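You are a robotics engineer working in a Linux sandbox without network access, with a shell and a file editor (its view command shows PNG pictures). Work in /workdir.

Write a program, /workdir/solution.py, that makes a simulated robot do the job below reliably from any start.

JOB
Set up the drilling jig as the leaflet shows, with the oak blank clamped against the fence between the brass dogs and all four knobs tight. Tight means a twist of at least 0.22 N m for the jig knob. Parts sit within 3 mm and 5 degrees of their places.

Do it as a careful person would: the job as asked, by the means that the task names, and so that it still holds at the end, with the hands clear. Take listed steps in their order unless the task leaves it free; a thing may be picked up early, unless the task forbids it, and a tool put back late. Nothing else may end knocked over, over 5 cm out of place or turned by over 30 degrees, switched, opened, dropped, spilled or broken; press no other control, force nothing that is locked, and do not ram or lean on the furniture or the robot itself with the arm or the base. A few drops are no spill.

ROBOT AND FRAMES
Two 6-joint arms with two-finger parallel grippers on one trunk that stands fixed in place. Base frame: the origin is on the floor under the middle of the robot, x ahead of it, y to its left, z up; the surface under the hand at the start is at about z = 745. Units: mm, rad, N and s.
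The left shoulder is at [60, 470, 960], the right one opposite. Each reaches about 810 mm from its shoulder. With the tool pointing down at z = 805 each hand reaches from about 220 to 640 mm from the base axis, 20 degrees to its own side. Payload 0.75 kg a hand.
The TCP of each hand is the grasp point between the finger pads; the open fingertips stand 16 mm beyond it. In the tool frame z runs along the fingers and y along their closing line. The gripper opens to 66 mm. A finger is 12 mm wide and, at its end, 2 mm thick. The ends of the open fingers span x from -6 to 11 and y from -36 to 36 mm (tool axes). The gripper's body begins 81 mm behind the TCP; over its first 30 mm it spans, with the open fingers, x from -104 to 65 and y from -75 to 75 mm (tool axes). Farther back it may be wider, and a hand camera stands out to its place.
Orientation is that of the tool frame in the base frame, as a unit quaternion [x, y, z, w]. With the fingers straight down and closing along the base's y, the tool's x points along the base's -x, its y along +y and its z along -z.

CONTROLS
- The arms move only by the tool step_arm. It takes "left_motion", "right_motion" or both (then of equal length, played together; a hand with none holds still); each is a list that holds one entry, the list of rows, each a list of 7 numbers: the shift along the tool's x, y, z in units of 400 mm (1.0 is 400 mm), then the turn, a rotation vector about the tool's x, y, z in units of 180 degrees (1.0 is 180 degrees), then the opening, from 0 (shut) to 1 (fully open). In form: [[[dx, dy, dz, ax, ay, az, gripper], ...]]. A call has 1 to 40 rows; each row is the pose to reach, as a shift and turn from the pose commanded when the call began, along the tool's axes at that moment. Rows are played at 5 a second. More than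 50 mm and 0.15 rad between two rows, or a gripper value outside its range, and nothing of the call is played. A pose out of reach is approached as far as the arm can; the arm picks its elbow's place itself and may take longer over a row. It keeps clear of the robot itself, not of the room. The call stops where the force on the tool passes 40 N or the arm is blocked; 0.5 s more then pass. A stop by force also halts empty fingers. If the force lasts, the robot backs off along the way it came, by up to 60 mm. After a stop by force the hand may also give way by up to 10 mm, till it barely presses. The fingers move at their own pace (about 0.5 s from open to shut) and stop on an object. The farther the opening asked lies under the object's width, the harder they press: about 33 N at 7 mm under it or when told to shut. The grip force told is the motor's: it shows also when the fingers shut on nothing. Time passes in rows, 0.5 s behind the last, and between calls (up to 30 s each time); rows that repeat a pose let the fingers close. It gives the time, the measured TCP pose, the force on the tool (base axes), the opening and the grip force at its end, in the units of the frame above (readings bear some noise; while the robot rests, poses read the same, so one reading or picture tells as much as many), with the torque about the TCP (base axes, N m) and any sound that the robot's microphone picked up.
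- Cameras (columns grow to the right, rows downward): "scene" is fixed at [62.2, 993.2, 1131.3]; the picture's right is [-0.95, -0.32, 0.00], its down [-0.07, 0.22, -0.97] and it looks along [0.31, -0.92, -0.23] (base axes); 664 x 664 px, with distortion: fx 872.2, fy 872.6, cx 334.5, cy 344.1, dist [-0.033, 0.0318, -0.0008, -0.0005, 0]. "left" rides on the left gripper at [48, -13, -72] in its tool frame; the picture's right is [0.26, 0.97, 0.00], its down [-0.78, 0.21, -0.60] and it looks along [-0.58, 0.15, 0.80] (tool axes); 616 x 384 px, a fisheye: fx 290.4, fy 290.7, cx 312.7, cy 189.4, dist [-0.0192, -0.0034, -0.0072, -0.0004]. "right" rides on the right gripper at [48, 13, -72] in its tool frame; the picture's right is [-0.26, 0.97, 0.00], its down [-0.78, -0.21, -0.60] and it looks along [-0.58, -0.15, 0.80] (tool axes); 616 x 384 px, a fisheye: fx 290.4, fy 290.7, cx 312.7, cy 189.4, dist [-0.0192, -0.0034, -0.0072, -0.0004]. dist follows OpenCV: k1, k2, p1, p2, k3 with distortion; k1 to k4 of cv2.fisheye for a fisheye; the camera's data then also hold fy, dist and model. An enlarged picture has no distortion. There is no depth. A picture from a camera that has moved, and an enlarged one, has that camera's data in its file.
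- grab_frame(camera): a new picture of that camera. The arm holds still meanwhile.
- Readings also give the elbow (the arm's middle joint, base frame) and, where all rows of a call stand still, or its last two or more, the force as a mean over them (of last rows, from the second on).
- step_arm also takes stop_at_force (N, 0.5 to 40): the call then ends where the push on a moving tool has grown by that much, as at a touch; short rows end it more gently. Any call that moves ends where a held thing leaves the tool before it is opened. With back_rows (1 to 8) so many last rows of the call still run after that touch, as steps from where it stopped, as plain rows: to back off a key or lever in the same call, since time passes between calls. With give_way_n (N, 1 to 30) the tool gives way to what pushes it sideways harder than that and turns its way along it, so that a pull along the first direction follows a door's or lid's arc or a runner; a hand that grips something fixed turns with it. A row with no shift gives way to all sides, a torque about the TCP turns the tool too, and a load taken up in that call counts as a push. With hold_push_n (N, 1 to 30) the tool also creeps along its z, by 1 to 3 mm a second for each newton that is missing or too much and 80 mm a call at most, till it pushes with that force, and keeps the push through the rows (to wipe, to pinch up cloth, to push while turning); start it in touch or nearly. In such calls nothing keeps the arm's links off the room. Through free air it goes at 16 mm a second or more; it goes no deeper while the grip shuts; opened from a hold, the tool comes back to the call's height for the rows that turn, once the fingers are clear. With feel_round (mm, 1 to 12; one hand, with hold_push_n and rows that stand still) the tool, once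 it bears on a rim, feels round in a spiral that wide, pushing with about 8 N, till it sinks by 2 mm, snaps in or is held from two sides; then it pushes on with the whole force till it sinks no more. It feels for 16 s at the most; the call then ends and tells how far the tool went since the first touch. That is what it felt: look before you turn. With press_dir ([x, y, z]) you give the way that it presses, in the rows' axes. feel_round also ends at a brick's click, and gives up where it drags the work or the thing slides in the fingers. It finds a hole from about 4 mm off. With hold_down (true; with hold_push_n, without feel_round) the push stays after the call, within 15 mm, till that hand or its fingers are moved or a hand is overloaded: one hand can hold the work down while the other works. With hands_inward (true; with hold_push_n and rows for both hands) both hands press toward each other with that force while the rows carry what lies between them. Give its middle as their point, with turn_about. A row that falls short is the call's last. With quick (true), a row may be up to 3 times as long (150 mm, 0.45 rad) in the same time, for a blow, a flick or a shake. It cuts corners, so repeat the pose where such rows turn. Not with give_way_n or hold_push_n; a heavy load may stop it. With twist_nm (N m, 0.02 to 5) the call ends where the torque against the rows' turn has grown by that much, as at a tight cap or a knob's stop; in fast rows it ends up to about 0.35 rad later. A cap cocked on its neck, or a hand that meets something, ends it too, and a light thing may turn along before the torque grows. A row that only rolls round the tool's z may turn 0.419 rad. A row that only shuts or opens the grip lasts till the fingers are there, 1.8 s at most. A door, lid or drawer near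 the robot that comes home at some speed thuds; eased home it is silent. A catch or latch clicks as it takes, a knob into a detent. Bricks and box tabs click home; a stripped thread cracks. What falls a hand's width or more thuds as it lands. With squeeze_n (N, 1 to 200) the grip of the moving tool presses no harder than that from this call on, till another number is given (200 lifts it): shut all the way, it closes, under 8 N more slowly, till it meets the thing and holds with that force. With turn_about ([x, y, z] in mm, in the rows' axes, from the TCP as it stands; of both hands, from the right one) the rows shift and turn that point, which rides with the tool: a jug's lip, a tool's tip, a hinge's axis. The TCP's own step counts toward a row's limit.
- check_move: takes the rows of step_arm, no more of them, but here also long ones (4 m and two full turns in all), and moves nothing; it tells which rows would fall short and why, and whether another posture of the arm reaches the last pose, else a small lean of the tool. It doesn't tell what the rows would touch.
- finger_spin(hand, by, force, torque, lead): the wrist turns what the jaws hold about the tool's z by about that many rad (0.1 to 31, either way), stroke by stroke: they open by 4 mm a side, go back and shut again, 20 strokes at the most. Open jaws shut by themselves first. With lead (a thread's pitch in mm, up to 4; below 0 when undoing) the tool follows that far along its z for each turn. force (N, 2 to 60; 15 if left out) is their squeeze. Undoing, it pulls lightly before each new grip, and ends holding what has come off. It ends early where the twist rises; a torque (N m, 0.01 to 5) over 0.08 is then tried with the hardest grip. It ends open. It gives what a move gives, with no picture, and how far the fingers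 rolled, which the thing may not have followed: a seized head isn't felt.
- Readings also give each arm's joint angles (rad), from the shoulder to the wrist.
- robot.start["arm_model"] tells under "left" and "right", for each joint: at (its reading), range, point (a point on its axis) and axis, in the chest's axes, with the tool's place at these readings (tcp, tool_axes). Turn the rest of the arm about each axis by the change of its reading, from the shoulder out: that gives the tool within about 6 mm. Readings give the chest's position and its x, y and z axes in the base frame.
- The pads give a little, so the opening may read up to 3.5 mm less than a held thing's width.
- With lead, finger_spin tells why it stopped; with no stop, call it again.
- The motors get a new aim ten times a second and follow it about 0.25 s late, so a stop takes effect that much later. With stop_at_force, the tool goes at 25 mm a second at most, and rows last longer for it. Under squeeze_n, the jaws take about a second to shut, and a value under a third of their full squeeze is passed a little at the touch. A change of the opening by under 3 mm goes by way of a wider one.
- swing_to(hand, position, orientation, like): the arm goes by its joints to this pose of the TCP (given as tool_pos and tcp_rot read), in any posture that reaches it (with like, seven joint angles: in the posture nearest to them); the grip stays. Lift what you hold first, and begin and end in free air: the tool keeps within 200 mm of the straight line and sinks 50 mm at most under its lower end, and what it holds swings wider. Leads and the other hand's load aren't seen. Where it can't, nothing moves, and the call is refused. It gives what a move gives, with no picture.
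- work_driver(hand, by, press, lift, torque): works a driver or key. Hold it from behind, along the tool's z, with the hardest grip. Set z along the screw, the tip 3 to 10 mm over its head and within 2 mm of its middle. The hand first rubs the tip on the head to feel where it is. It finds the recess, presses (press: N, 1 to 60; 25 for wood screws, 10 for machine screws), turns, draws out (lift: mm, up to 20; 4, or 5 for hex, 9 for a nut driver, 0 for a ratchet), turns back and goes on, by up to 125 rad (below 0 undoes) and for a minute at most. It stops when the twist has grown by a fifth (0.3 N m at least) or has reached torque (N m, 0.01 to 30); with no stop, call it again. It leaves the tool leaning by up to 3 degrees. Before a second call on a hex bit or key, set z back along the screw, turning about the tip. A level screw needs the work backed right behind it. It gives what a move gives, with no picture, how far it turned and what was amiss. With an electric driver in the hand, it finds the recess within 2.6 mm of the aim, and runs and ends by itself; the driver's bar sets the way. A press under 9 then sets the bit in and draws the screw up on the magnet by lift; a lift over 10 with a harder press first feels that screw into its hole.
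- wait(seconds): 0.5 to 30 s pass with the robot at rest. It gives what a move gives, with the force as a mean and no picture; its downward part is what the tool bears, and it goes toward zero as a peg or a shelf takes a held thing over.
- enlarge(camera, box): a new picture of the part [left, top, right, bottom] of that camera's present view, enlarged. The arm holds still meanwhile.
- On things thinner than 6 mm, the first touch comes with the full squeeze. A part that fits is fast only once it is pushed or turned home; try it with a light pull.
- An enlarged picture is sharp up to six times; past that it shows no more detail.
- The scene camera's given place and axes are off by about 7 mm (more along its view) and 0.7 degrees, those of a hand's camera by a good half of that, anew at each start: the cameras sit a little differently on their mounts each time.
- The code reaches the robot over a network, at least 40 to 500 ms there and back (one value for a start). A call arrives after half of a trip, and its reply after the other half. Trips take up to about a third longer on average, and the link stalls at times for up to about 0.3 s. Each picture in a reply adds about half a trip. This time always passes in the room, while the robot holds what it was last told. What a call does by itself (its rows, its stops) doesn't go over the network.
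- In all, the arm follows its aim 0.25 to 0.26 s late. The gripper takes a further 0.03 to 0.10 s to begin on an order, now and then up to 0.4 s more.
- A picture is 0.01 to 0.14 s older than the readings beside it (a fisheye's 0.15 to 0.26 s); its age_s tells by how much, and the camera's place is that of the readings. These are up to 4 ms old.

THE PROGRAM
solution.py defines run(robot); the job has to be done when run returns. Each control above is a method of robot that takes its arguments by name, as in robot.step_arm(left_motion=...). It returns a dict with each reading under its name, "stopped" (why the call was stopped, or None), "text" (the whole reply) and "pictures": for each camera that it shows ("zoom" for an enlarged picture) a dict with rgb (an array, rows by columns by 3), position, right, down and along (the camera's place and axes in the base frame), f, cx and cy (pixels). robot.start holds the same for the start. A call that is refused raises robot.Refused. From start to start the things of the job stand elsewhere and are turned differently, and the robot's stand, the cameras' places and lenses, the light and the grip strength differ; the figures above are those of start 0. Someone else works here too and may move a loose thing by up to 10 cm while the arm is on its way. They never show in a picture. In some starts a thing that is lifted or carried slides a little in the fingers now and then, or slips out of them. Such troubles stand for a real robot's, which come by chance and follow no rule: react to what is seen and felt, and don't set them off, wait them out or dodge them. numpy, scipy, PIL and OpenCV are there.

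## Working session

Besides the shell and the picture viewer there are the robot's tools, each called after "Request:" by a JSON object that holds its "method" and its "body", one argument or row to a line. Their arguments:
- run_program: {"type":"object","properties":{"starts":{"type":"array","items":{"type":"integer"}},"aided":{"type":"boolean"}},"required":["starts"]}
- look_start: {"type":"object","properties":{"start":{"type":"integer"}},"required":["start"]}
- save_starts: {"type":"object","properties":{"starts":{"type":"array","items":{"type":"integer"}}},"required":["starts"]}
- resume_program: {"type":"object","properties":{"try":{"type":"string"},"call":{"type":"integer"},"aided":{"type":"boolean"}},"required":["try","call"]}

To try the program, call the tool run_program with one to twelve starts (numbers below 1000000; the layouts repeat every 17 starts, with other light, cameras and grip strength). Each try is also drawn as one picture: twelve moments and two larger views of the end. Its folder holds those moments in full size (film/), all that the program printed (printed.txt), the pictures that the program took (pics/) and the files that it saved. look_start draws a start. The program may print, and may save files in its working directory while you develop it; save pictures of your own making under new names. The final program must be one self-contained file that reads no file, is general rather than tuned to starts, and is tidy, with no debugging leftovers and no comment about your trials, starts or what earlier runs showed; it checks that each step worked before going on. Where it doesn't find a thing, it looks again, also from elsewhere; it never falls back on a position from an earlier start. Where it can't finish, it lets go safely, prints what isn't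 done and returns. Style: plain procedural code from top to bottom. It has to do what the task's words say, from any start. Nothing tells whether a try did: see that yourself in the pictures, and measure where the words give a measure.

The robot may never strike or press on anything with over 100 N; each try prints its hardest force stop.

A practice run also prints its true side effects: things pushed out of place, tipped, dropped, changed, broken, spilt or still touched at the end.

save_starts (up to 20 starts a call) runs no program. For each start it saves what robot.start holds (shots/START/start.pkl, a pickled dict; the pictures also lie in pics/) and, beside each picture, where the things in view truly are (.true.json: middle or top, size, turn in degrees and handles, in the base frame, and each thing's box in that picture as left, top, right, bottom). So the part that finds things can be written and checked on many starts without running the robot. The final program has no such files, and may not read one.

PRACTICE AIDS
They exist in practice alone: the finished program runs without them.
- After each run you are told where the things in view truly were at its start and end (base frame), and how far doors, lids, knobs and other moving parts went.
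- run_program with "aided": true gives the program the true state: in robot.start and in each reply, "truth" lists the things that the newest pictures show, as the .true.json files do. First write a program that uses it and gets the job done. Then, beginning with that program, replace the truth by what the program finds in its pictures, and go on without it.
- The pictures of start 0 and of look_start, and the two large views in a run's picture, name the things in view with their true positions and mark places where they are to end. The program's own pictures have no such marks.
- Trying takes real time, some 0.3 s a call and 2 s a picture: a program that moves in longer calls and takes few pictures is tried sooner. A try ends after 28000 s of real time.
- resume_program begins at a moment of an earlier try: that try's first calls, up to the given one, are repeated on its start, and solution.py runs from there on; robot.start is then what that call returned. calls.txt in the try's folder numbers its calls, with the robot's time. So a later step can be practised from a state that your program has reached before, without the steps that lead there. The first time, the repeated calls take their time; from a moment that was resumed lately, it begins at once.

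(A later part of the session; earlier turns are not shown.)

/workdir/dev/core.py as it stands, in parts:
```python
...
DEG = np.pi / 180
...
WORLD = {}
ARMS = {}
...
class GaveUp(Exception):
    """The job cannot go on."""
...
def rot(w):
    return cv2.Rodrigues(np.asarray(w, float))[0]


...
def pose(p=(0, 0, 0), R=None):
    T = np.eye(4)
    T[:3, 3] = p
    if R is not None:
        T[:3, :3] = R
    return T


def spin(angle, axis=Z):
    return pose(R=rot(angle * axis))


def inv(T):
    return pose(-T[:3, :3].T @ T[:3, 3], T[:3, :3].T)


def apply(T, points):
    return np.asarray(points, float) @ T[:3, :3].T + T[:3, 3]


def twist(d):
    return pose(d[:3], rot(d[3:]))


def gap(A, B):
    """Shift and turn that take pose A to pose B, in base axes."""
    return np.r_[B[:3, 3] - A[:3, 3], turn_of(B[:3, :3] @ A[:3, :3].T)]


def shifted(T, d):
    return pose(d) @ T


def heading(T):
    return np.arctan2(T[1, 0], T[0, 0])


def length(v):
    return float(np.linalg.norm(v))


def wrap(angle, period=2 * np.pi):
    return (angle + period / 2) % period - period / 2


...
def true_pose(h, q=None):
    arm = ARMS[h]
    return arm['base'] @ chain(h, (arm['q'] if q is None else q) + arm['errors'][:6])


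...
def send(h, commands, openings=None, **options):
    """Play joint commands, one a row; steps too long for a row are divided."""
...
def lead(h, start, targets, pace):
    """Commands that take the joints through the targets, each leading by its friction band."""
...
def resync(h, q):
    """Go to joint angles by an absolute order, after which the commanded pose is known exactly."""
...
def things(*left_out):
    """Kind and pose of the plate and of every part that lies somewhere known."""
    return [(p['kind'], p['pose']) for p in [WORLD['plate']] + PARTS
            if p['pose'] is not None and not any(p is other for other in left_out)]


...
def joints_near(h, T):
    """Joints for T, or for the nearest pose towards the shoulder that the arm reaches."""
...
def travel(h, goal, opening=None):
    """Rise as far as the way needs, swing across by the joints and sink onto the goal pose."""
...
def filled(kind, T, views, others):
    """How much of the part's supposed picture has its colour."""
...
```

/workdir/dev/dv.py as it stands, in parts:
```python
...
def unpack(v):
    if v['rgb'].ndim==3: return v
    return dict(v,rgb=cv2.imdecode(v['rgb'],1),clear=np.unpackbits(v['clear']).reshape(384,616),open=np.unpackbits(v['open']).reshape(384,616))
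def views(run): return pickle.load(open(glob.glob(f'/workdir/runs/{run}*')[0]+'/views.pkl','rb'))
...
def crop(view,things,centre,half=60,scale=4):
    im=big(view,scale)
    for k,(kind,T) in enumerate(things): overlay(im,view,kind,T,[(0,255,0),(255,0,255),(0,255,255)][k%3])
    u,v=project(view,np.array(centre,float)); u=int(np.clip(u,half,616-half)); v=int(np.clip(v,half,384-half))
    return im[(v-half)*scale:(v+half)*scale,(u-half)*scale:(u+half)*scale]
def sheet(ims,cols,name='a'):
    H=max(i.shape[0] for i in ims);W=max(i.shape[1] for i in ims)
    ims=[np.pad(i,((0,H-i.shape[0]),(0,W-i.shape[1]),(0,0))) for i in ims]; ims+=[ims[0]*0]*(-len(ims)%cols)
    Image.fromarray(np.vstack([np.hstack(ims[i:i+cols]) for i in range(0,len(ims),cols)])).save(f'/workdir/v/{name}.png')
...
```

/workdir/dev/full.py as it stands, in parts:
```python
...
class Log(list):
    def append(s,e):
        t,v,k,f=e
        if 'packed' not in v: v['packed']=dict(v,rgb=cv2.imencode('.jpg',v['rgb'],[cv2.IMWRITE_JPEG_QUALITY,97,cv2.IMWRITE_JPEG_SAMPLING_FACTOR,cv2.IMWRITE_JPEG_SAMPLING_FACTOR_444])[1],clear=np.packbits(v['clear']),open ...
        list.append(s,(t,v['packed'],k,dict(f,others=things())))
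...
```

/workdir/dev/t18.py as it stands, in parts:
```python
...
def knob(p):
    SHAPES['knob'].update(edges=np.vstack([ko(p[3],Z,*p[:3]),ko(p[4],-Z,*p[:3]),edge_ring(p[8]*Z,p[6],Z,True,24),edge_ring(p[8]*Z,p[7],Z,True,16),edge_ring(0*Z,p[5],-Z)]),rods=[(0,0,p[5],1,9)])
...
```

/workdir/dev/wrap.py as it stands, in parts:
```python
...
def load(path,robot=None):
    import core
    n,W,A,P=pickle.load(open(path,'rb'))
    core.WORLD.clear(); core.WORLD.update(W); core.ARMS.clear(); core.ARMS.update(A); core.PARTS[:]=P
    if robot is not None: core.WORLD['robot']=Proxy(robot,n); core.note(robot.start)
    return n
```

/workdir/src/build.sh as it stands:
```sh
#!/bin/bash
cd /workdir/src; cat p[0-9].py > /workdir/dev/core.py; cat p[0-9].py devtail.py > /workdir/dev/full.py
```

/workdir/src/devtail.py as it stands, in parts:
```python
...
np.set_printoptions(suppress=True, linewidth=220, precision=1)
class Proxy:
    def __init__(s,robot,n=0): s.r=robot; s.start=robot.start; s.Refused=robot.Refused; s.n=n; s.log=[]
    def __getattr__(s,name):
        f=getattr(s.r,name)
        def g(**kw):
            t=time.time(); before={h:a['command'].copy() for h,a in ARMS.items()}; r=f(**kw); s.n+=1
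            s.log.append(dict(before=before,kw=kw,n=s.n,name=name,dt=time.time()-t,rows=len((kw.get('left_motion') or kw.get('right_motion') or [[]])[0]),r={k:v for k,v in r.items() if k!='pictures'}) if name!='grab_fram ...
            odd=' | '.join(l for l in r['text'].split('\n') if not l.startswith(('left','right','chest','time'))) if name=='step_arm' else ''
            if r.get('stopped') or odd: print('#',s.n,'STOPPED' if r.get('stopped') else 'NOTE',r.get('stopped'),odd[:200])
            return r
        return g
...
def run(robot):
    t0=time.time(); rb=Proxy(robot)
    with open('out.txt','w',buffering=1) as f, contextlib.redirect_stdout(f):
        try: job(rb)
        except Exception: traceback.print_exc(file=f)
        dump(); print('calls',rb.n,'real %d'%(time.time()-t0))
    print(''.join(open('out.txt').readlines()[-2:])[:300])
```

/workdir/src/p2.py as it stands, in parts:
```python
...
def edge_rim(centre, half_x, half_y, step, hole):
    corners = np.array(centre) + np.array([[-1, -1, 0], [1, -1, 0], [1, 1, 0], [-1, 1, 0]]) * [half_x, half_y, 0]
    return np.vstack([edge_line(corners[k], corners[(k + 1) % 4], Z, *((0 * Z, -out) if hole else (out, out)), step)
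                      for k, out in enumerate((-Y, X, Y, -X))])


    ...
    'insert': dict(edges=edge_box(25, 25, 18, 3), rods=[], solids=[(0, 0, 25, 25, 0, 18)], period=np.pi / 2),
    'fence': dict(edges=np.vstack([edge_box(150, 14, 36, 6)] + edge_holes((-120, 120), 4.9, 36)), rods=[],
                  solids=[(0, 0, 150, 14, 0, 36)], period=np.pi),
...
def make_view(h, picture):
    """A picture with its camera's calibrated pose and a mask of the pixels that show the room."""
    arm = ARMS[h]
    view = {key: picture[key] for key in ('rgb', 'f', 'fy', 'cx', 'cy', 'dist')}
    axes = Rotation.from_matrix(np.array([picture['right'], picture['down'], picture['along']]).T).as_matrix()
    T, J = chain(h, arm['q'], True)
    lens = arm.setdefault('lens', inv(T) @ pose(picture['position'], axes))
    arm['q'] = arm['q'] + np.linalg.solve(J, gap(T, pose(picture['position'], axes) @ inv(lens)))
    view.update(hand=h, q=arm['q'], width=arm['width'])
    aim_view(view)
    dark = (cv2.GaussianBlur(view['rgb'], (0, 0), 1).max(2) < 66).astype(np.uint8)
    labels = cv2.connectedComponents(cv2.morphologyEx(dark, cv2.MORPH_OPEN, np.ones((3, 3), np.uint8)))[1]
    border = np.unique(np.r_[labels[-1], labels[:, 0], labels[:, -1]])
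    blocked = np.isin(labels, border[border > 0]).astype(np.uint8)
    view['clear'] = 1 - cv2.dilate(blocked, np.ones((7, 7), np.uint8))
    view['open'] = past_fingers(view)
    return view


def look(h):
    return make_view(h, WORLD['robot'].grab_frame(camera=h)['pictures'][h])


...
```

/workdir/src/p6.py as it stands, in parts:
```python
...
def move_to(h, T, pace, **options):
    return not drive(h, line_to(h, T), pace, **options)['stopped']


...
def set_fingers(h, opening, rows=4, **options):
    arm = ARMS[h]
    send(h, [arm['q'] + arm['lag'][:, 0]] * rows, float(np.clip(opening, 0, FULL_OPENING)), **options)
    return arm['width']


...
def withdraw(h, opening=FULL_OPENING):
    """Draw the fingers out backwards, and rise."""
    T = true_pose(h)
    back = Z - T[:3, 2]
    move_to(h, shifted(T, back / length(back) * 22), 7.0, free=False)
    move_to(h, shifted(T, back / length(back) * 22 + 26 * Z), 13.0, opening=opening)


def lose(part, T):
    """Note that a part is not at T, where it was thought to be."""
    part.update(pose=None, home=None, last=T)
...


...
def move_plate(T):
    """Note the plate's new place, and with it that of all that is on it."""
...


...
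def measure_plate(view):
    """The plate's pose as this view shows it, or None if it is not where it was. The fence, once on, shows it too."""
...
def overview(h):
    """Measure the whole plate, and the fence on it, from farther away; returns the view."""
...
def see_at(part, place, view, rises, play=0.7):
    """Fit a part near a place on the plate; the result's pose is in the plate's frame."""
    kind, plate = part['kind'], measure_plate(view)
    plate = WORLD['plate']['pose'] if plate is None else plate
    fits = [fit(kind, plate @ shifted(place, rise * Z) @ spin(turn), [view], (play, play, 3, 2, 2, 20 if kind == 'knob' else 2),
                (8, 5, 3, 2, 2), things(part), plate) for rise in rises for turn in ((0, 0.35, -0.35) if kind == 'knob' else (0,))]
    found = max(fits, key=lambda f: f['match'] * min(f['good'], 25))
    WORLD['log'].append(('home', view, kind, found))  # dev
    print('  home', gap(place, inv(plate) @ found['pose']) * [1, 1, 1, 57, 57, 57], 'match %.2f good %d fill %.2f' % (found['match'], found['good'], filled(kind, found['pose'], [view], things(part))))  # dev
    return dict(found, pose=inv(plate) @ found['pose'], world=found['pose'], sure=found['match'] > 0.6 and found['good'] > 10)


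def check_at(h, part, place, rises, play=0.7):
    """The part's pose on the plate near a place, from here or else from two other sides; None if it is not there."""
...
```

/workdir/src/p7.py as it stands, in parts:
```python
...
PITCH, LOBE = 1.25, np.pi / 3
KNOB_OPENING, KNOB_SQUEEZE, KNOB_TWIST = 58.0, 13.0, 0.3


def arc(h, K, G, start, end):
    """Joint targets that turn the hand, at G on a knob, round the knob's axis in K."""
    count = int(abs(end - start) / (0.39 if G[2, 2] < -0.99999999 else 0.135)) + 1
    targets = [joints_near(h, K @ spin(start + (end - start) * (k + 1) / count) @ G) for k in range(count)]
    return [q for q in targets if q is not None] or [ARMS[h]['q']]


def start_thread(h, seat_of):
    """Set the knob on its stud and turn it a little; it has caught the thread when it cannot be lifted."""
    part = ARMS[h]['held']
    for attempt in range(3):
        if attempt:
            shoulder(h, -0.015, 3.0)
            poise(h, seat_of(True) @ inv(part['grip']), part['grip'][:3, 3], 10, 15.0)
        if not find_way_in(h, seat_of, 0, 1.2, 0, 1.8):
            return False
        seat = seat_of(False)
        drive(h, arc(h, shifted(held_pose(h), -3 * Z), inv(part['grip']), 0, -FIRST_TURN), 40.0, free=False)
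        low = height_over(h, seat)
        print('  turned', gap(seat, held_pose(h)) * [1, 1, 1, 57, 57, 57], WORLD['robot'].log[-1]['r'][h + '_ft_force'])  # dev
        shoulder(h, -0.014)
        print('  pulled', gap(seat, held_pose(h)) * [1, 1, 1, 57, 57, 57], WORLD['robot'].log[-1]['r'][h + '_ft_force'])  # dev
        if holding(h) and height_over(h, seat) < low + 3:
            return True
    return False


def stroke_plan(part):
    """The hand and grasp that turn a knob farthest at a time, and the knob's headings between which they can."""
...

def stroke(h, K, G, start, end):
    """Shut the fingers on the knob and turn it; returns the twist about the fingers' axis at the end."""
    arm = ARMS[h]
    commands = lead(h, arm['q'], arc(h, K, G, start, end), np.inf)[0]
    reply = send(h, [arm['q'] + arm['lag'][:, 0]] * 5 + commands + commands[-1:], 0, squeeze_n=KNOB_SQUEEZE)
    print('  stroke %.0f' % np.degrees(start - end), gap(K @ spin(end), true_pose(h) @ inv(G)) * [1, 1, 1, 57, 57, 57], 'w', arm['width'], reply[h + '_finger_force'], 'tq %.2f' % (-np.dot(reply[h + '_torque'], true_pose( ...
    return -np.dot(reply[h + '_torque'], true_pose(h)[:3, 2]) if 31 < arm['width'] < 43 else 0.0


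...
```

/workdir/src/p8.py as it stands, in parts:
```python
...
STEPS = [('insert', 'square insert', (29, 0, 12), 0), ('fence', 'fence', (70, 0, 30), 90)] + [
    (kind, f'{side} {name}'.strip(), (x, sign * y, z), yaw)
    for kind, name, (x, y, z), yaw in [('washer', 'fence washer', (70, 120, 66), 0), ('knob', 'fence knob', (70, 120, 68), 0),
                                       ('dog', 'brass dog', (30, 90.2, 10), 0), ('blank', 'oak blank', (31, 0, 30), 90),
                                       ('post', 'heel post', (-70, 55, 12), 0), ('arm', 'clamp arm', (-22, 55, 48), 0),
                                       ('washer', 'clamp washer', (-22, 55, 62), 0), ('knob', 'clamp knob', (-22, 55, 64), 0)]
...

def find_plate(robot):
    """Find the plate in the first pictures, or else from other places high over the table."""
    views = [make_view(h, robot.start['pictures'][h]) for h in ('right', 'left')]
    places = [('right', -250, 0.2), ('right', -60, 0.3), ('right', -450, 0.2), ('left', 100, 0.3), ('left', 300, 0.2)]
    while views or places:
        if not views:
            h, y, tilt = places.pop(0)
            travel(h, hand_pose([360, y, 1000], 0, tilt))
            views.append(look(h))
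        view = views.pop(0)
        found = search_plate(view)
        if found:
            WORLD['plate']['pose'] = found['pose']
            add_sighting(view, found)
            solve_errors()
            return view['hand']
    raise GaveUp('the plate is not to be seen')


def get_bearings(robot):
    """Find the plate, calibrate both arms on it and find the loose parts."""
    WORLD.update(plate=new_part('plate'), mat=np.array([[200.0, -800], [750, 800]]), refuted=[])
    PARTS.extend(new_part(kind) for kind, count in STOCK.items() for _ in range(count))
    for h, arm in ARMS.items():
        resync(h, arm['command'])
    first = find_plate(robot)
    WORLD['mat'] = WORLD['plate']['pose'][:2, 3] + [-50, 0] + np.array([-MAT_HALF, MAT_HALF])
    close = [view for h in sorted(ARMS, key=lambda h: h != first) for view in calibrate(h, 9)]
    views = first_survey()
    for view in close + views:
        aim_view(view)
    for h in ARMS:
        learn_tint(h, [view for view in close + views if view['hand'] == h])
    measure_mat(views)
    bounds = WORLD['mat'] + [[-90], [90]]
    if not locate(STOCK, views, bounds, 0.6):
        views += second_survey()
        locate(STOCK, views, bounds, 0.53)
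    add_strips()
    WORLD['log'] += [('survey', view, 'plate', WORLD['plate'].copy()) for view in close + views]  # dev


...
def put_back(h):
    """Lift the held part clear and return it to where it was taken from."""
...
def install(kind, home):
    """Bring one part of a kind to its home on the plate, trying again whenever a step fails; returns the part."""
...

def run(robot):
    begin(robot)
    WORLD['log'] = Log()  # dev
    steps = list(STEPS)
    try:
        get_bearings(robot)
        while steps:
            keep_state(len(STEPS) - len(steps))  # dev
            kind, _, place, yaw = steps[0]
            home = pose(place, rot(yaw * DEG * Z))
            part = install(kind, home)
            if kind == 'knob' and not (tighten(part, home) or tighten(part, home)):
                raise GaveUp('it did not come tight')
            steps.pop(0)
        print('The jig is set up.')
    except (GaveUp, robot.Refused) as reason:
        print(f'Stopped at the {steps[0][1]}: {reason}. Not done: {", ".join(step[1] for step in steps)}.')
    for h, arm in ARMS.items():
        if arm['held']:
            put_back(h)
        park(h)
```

```bash
cd /workdir/dev; cat > tstat.py <<'E'
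import pickle,sys,numpy as np,re
for run in sys.argv[1:]:
    C=pickle.load(open(f'../runs/{run}/calls.pkl','rb')); real=re.findall(r'real (\d+)',open(f'../runs/{run}/out.txt').read())
    S=[c for c in C if c['name']=='step_arm']; G=[c for c in C if c['name']=='grab_frame']
    A=np.array([[1,c['rows']] for c in S]); x=np.linalg.lstsq(A,np.array([c['dt'] for c in S]),rcond=None)[0]
    print(run,'real',real,'robot',[c['r']['time_s'] for c in C if 'time_s' in c['r']][-1],'steps',len(S),'rows',A[:,1].sum(),'dt %.0f'%sum(c['dt'] for c in S),x.round(2),'pics',len(G),'dt %.0f'%sum(c['dt'] for c in G))
E
python tstat.py 021_start9 021_start0 021_start1 021_start2 021_start5 022_start9
cat > t22.py <<'E'
from dv import *
import sys
np.set_printoptions(precision=1)
ims=[]
for run in sys.argv[1:]:
    L=views(run); c=0
    for i,(t,v,k,f) in enumerate(L):
        if t=='home' and k=='insert' and c<2:
            c+=1; v=unpack(v); P=L[i-1][3]['pose']; e=apply(inv(P),v['camera'][:3,3]); top=apply(inv(P)@f['pose'],[0,0,18]); d=top-e
            s=(np.array([29,0])-e[:2])@d[:2]/(d[:2]@d[:2])
            print(run,i,'top',top,'angle %.0f'%np.degrees(np.arctan2(length(d[:2]),-d[2])),'ray height %.1f'%(e[2]+s*d[2]-30),'match %.2f'%f['match'],'glare %.2f'%f['glare'])
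            if c==1: ims.append(crop(v,[],apply(P,[29,0,30]),96,2))
sheet(ims,3)
E
python t22.py 021_start9 021_start0 021_start1 021_start2 021_start5 021_start13
```

```text
021_start9 real ['5944'] robot 2787.9 steps 1337 rows 8675 dt 5586 [0.91 0.5 ] pics 199 dt 301
021_start0 real ['4717'] robot 2530.3 steps 1058 rows 7587 dt 4174 [0.99 0.41] pics 287 dt 423
021_start1 real ['1007'] robot 615.1 steps 270 rows 1915 dt 877 [0.64 0.37] pics 63 dt 103
021_start2 real ['346'] robot 256.2 steps 86 rows 694 dt 257 [1.64 0.17] pics 34 dt 67
021_start5 real ['2302'] robot 1392.8 steps 443 rows 3772 dt 1897 [1.13 0.37] pics 190 dt 320
022_start9 real ['185'] robot 231.3 steps 40 rows 270 dt 138 [2.08 0.2 ] pics 18 dt 47
021_start9 42 top [27.8 -0.4 30.8] angle 19 ray height -2.3 match 1.00 glare -0.25
021_start0 97 top [28.5  0.3 32.6] angle 22 ray height 1.3 match 1.00 glare -0.61
021_start0 99 top [28.9  0.4 31.5] angle 24 ray height 1.6 match 1.00 glare -0.07
021_start1 32 top [29.  -0.6 32.7] angle 34 ray height 1.8 match 1.00 glare -0.43
021_start1 34 top [28.2 -0.3 32.8] angle 22 ray height 0.7 match 1.00 glare -0.15
021_start2 32 top [28.5  0.5 32.7] angle 28 ray height 1.5 match 1.00 glare -0.38
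021_start2 34 top [27.5 -0.3 32.8] angle 27 ray height -0.1 match 0.98 glare -0.23
021_start5 32 top [29.2 -0.5 31. ] angle 32 ray height 1.6 match 1.00 glare -0.02
021_start13 42 top [28.3  0.5 32.3] angle 32 ray height 1.1 match 1.00 glare -0.50
021_start13 44 top [27.2 -0.6 33.3] angle 30 ray height 0.0 match 0.98 glare -0.03
```

View /workdir/v/a.png

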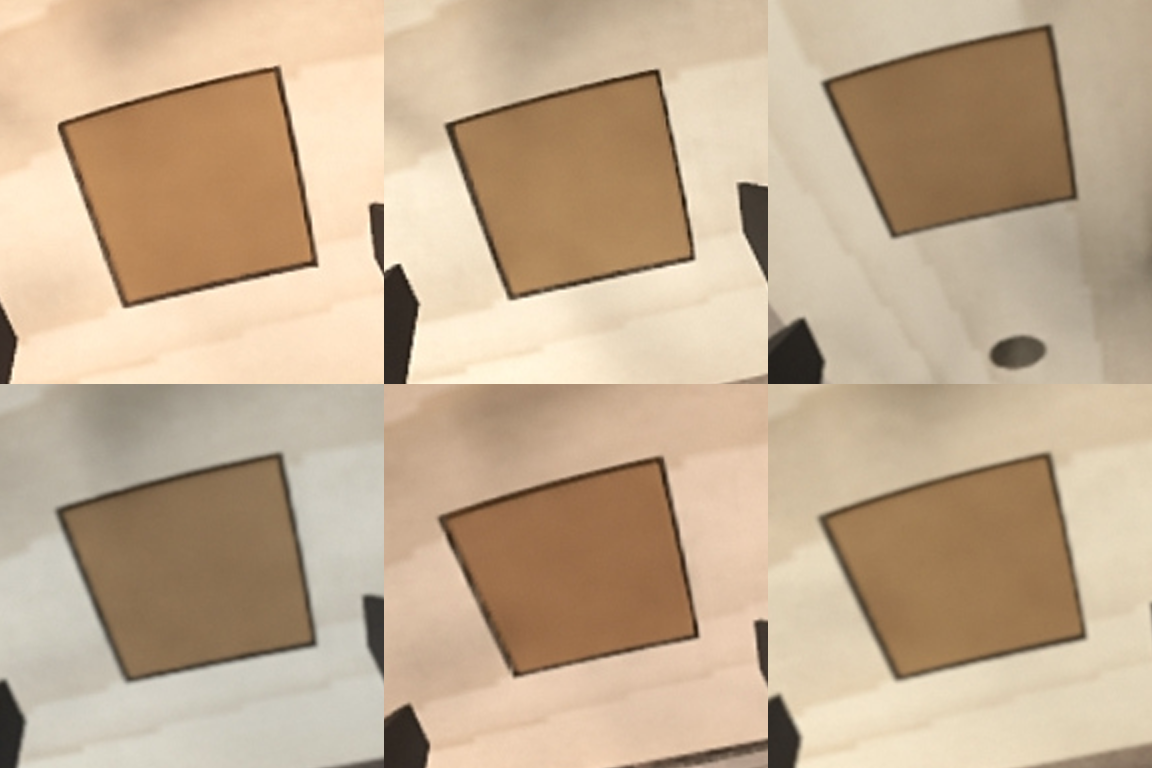

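```bash
cd /workdir; python - <<'E'
import re
def sub(f,a,b,n=1):
    s=open(f).read(); assert s.count(a)>=1,(f,a); open(f,'w').write(s.replace(a,b) if n==0 else s.replace(a,b,n))
# camera mount from the start's own readings
sub('src/p8.py','''def find_plate(robot):
    """Find the plate in the first pictures, or else from other places high over the table."""
    views = [make_view(h, robot.start['pictures'][h]) for h in ('right', 'left')]
''','''def find_plate(views):
    """Find the plate in the first pictures, or else from other places high over the table."""
''')
sub('src/p8.py','''    for h, arm in ARMS.items():
        resync(h, arm['command'])
    first = find_plate(robot)
''','''    views = [make_view(h, robot.start['pictures'][h]) for h in ('right', 'left')]
    for h, arm in ARMS.items():
        resync(h, arm['command'])
    first = find_plate(views)
''')
sub('src/p2.py',"    arm['q'] = arm['q'] + np.linalg.solve(J, gap(T, pose(picture['position'], axes) @ inv(lens)))\n",
"""    if length(gap(T, pose(picture['position'], axes) @ inv(lens))[:3]) > 0.8: print('  DRIFT', gap(T, pose(picture['position'], axes) @ inv(lens))[:3])  # dev
    arm['q'] = arm['q'] + np.linalg.solve(J, gap(T, pose(picture['position'], axes) @ inv(lens)))
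""")
sub('src/p2.py',"    'fence': dict(edges","    'inlay': dict(edges=edge_rim((0, 0, 18), 25.6, 25.6, 3, False), rods=[], solids=[(0, 0, 25, 25, 0, 18)], period=np.pi / 2),\n    'fence': dict(edges")
sub('src/p6.py','''    """Fit a part near a place on the plate; the result's pose is in the plate's frame."""
    kind, plate = part['kind'], measure_plate(view)
''','''    """Fit a part near a place on the plate; the result's pose is in the plate's frame.
    In its pocket the insert shows as an inlay, outlined by the dark gap round it."""
    kind, plate = part['kind'].replace('insert', 'inlay'), measure_plate(view)
''')
sub('src/p6.py','''    return dict(found, pose=inv(plate) @ found['pose'], world=found['pose'], sure=found['match'] > 0.6 and found['good'] > 10)''',
'''    coloured = kind == 'washer' or filled(kind, found['pose'], [view], things(part)) > 0.35
    return dict(found, pose=inv(plate) @ found['pose'], world=found['pose'], sure=coloured and found['match'] > 0.52 and found['good'] > 10)''')
s=open('src/p7.py').read()
a=s.index('def arc('); b=s.index('def start_thread')
s=s[:a]+'''def arc(h, K, G, start, end, step=0.39):
    """Joint targets that turn the hand, at G on a knob, round the knob's axis in K."""
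    count = int(abs(end - start) / min(step, 0.39 if G[2, 2] < -0.99999999 else 0.135)) + 1
    targets = [joints_near(h, K @ spin(start + (end - start) * (k + 1) / count) @ G) for k in range(count)]
    return [q for q in targets if q is not None] or [ARMS[h]['q']]


'''+s[b:]
a=s.index('def stroke(')
s=s[:a]+'''def stroke(h, K, G, start, end, step, **options):
    """Shut the fingers on the knob and turn it; returns the heading reached and whether the turn was stopped,
    and the twist that the knob then withstands."""
    arm = ARMS[h]
    commands = lead(h, arm['q'], arc(h, K, G, start, end, step), np.inf)[0]
    reply = send(h, [arm['q'] + arm['lag'][:, 0]] * 5 + commands + commands[-1:], 0, squeeze_n=KNOB_SQUEEZE, **options)
    middle, along = (start + end) / 2, true_pose(h)[:3, 2]
    reached = middle + wrap(heading(true_pose(h) @ inv(G)) - middle)
    print('  stroke %.0f of %.0f' % (np.degrees(start - reached), np.degrees(start - end)), gap(K @ spin(reached), true_pose(h) @ inv(G))[:5] * [1, 1, 1, 57, 57], 'w', arm['width'], reply[h + '_finger_force'], 'tq %.2f' % (np.dot(reply[h + '_torque'], along) / along[2]), 'F', reply[h + '_ft_force'], reply['time_s'])  # dev
    return reached, bool(reply['stopped']), np.dot(reply[h + '_torque'], along) / along[2] * (31 < arm['width'] < 43)


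def swing_back(h, K, G, start, end):
    """Open the fingers and carry them round the knob."""
    arm = ARMS[h]
    commands = lead(h, arm['q'], arc(h, K, G, start, end), np.inf)[0]
    send(h, [arm['q'] + arm['lag'][:, 0]] * 2 * (arm['opening'] == 0) + commands, KNOB_OPENING)


def see_knob(h, part):
    """The knob's place and heading as seen from between the open fingers, or None."""
    found = see_at(part, part['home'], look(h), (0, -2.5), 2.0)
    if not found['sure']:
        return None
    part['home'] = pose([*part['home'][:2, 3], found['pose'][2, 3]], rot(heading(found['pose']) * Z))
    move_plate(WORLD['plate']['pose'])
    return pose(found['world'][:3, 3]), heading(found['world'])


def tighten(part, home):
    """Screw a started knob down in strokes until the twist rises. Short trial strokes follow, in which the
    fingers' light squeeze limits the twist. It is tight when it sits on its seat and withstands enough twist."""
    h, G, low, high = stroke_plan(part)
    print('tighten', h, 'tilt %.0f window %.0f' % (np.degrees(np.arccos(-G[2, 2])), np.degrees(high - low)), 'call', WORLD['robot'].n)  # dev
    K, angle = pose(part['pose'][:3, 3]), high
    if not travel(h, shifted(K @ spin(angle) @ G, 35 * Z), KNOB_OPENING):
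        return False
    seen, tight, turned = see_knob(h, part), False, 0.0
    stiff = part['home'][2, 3] - home[2, 3] < 1.5
    if seen:
        move_to(h, seen[0] @ spin(angle) @ G, 7.0)
    while seen and not tight and turned < 55:
        (K, phase), above = seen, part['home'][2, 3] - home[2, 3]
        if stiff:
            start = high - (high - phase) % LOBE if (high - phase) % LOBE < high - low else high
            swing_back(h, K, G, angle, start)
            angle, _, twist_felt = stroke(h, K, G, start, start - TRIAL_TURN, 0.07)
            stiff, turned = twist_felt > KNOB_TWIST / 2, turned + 1
        else:
            twist_felt = 0.0
            for _ in range(int(np.clip((above - 1) / PITCH * 2 * np.pi / (high - low), 1 + (high - low < 3), 4))):
                swing_back(h, K, G, angle, high)
                angle, stiff, _ = stroke(h, K, G, high, low, 0.39 if above > 2.5 else 0.2, twist_nm=0.2)
                K, turned = shifted(K, -(high - angle) / (2 * np.pi) * PITCH * Z), turned + max(high - angle, 0.5)
                if stiff:
                    break
        set_fingers(h, KNOB_OPENING, 2)
        seen = see_knob(h, part)
        seated = bool(seen) and part['home'][2, 3] - home[2, 3] < 2
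        tight = seated and twist_felt > KNOB_TWIST
        stiff = seated and (stiff or abs(wrap(seen[1] - angle, LOBE)) > 0.15)
        print('   above %.1f' % (part['home'][2, 3] - home[2, 3]), seen and 'slip %.0f' % np.degrees(wrap(seen[1] - angle, LOBE)), 'turned %.1f' % turned, 'stiff' * int(stiff), 'TIGHT' * int(tight))  # dev
    set_fingers(h, KNOB_OPENING, 1, squeeze_n=200)
    withdraw(h)
    overview(h)
    return tight
'''
s=s.replace("KNOB_OPENING, KNOB_SQUEEZE, KNOB_TWIST = 58.0, 13.0, 0.3","KNOB_OPENING, KNOB_SQUEEZE, KNOB_TWIST, TRIAL_TURN = 58.0, 12.0, 0.34, 0.21")
open('src/p7.py','w').write(s)

sub('src/p8.py','''def run(robot):''','''def do_step(kind, home):
    """Put a part in; a knob is also screwed tight, and put on anew if it has come off."""
    part = None
    for _ in range(5):
        part = part or install(kind, home)
        if kind != 'knob' or tighten(part, home):
            return
        if check_at('right', part, part['home'], (0, 3, -3)) is None:
            lose(part, part['pose'])
            part = None
    raise GaveUp('it did not come tight')


def run(robot):''')
sub('src/p8.py','''            home = pose(place, rot(yaw * DEG * Z))
            part = install(kind, home)
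            if kind == 'knob' and not (tighten(part, home) or tighten(part, home)):
                raise GaveUp('it did not come tight')
''','''            do_step(kind, pose(place, rot(yaw * DEG * Z)))
''')
sub('src/devtail.py','''            t=time.time(); before''','''            if s.n>s.limit: s.limit+=60; raise Budget()
            t=time.time(); before''')
sub('src/devtail.py','s.n=n; s.log=[]','s.n=n; s.log=[]; s.limit=n+200')
sub('src/devtail.py','class Proxy:','class Budget(Exception): pass\nclass Proxy:')
sub('src/devtail.py','job=run\n','''job=run
import os
START=int(os.getcwd().split('start')[-1]) if 'start' in os.getcwd() else -1
SKIP={}; BUDGET=150; FAILS=[]; MAXFAIL=2
real_step=do_step
def do_step(kind,home):
    k=[i for i,s in enumerate(STEPS) if s[0]==kind and length(home[:3,3]-s[2])<1][0]; rb=WORLD['robot']
    if k in SKIP.get(START,()): return
    rb.limit=rb.n+BUDGET+110*(kind=='knob')
    try: real_step(kind,home)
    except (Budget,GaveUp) as e:
        print('STEP FAILED',k,kind,repr(e)); FAILS.append(k); rb.limit=rb.n+80
        if len(FAILS)>=MAXFAIL: raise GaveUp('dev abort')
        for h,arm in ARMS.items():
            if arm['held']: put_back(h)
            elif not arm['parked']: set_fingers(h,max(arm['width'],arm['opening'])+10,squeeze_n=200); withdraw(h)
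    rb.limit=rb.n+80
''')
sub('src/devtail.py',"print('calls',rb.n,","print('fails',FAILS,'calls',rb.n,")
E
grep -h "home" runs/021_start*/out.txt | awk '{print $(NF-4),$(NF-2),$NF}' | sort -k3 -n | head -12; cat dev/mock.py
```

```text
0.24 24 0.24
0.27 25 0.27
0.20 20 0.34
0.86 89 0.42
0.27 23 0.43
0.18 15 0.44
0.24 25 0.45
0.28 29 0.47
0.12 11 0.53
0.20 20 0.54
0.99 97 0.57
0.96 75 0.60
import sys,pickle,time,os,contextlib,io
import full as c; from full import *
class Mock:
    class Refused(Exception): pass
    def __init__(s,start): s.start=start; s.q={}; s.w={'left':66,'right':66}; s.t=0; s.cmd={}; s.rows=0
    def reply(s):
        r=dict(stopped=None,text='',time_s=s.t)
        for h in ARMS:
            q=s.q[h]; T=chain(h,q)
            r.update({h+'_joint angles':np.insert(q*SIGN[h],2,0),h+'_tool_pos':T[:3,3],h+'_tcp_rot':Rotation.from_matrix(T[:3,:3]).as_quat(),h+'_gripper_width':s.w[h],h+'_ft_force':[0,0,0],h+'_torque':[0,0,.5],h+'_finger_force':9})
        return r
    def step_arm(s,left_motion=None,right_motion=None,**kw):
        h='left' if left_motion else 'right'; rows=(left_motion or right_motion)[0]; assert 1<=len(rows)<=40
        last=pose()
        for row in rows:
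            D=pose(np.array(row[:3])*400,rot(np.array(row[3:6])*np.pi)); d=gap(last,D); roll=length((inv(last)@D)[:2,2])<1e-6 and length(d[:3])<1e-3
            assert length(d[:3])<50 and length(d[3:])<(.419 if roll else .15),(d,roll); assert 0<=row[6]<=1; last=D
        f=sys._getframe(1)
        while f.f_code.co_name!='send': f=f.f_back
        q=f.f_locals['q']; assert np.all(q>LOW-.08) and np.all(q<HIGH+.08),q
        s.q[h]=q-ARMS[h]['lag'][:,0]; s.t+=len(rows)*.2+.8; s.rows+=len(rows)
        names=[]
        while f: names.append(f); f=f.f_back
        N=[f.f_code.co_name for f in names]
        if 'start_thread' in N and 'shoulder' in N and 'find_way_in' not in N: s.q[h]=ARMS[h]['q']
        s.w[h]=rows[-1][6]*66
        if not s.w[h]: s.w[h]=35 if 'stroke' in N else ARMS[h]['held']['width']-1 if ARMS[h]['held'] else names[N.index('pick')].f_locals['width']-1 if 'pick' in N else 0
        if 'stroke' in N:
            L=names[N.index('stroke')].f_locals; a=min(L['start']-L['end'],s.left); s.left-=a; s.phase=L['start']-a if s.left>0 or a>0 else s.phase
        if 'start_thread' in N: s.left=37; s.phase=0
        return s.reply()
    def grab_frame(s,camera): s.t+=.5; return dict(s.reply(),pictures={camera:None})
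    def swing_to(s,**kw): return s.reply()
def fake_fit(kind,start,views,*a,**k):
    f=sys._getframe(1); N=[]
    while f: N.append(f.f_code.co_name); f=f.f_back
    if 'see_knob' in N and kind=='knob':
        z=68 if start[0,3]>WORLD['plate']['pose'][0,3]+20 else 64
        start=pose([*start[:2,3],MAT+z+M.left/2/np.pi*1.25],rot(M.phase*Z))
    return dict(pose=start,match=1,good=100,seen=1,covariance=np.eye(6))
c.fit=fake_fit; c.filled=lambda *a:1; c.make_view=lambda h,p:dict(tool=true_pose(h)); c.keep_state=lambda k:0; c.learn_lag=lambda *a:0
for st in [int(a) for a in sys.argv[1:]]:
    n,W,A,P=pickle.load(open(f'det{st}.pkl','rb')); M=Mock(None); rb=Proxy(M); t0=time.time()
    def begin(robot):
        WORLD.clear(); WORLD.update(W,robot=robot,refuted=[]); ARMS.clear(); ARMS.update(A); PARTS[:]=[new_part(p['kind'],p['pose']) for p in P]
        for h,a in ARMS.items(): a['adrift']=False; a['lag'][:,1]=0; M.q[h]=a['q']
        robot.log.append(dict(r=M.reply()))
    c.begin=begin; c.get_bearings=lambda r:0
    with open(f'/tmp/mock{st}.txt','w') as f, contextlib.redirect_stdout(f): c.job(rb)
    L=open(f'/tmp/mock{st}.txt').read().split('\n')
    print(st,'cpu %.0f robot %.0f calls %d'%(time.time()-t0,M.t,rb.n),L[-2][:90],'| staged',[l.split()[1] for l in L if 'staged' in l],[' '.join(l.split()[1:6:2]) for l in L if l.startswith('tighten')],[l.split()[1:4:2] for l in L if l.startswith('  pushed')])
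```

```bash
cd /workdir/dev; python - <<'E'
s=open('mock.py').read()
s=s.replace("h+'_torque':[0,0,.5]","h+'_torque':[0,0,.5 if getattr(s,'left',1)<=0 else .05]")
s=s.replace("        if 'start_thread' in N: s.left","            if s.left<=0 and 'twist_nm' in kw: return dict(s.reply(),stopped='twist')\n        if 'start_thread' in N: s.left")
s=s.replace("c.keep_state=lambda k:0;","c.keep_state=lambda k:0; c.BUDGET=1000;")
open('mock.py','w').write(s)
E
../src/build.sh; ls det*.pkl; (timeout 500 python mock.py 0 3 4 6 7 & timeout 500 python mock.py 8 10 15 16 11; wait) 2>&1 | cut -c1-330
```

```text
det0.pkl
det10.pkl
det11.pkl
det12.pkl
det14.pkl
det15.pkl
det16.pkl
det3.pkl
det4.pkl
det6.pkl
det7.pkl
det8.pkl
8 cpu 14 robot 1196 calls 515 The jig is set up. | staged ['dog', 'dog', 'post'] ['right 37 110', 'right 0 335', 'right 0 335', 'right 0 335'] [['right', '0']]
10 cpu 14 robot 1294 calls 546 The jig is set up. | staged ['insert', 'dog', 'dog', 'knob'] ['right 45 85', 'right 0 335', 'right 0 335', 'right 0 335'] [['right', '0']]
15 cpu 20 robot 1395 calls 586 The jig is set up. | staged ['dog', 'dog', 'post', 'knob'] ['left 45 65', 'right 0 335', 'right 15 145', 'right 0 335'] [['right', '8']]
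16 cpu 10 robot 1382 calls 549 The jig is set up. | staged ['dog'] ['left 45 95', 'right 15 135', 'right 30 115', 'right 0 335'] [['right', '8']]
11 cpu 10 robot 1105 calls 469 The jig is set up. | staged ['post'] ['right 15 145', 'right 0 335', 'right 0 335', 'right 0 335'] [['right', '0']]
0 cpu 18 robot 1200 calls 528 The jig is set up. | staged ['dog', 'dog', 'post', 'knob'] ['right 37 115', 'right 0 335', 'right 0 335', 'right 0 335'] [['right', '0']]
3 cpu 20 robot 1207 calls 518 The jig is set up. | staged ['dog', 'dog', 'post'] ['right 30 105', 'right 0 340', 'right 0 335', 'right 0 335'] [['right', '0']]
4 cpu 12 robot 1437 calls 586 The jig is set up. | staged ['insert', 'dog', 'arm'] ['left 45 90', 'right 15 125', 'right 30 110', 'right 0 335'] [['right', '15']]
6 cpu 15 robot 1237 calls 553 The jig is set up. | staged ['insert', 'dog', 'dog', 'post', 'knob'] ['right 45 95', 'right 0 335', 'right 0 335', 'right 0 335'] [['right', '0']]
7 cpu 18 robot 1271 calls 545 The jig is set up. | staged ['dog', 'dog', 'post', 'arm', 'knob'] ['right 30 110', 'right 0 335', 'right 0 335', 'right 0 335'] [['right', '0']]
```

```bash
cd /workdir; src/build.sh; sed 's/^SKIP={};/SKIP={s:(2,3,4,5) for s in (2,13,5)};/' dev/full.py > solution.py; grep -n "^SKIP" solution.py
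```

```text
1938:SKIP={s:(2,3,4,5) for s in (2,13,5)}; BUDGET=150; FAILS=[]; MAXFAIL=2
```

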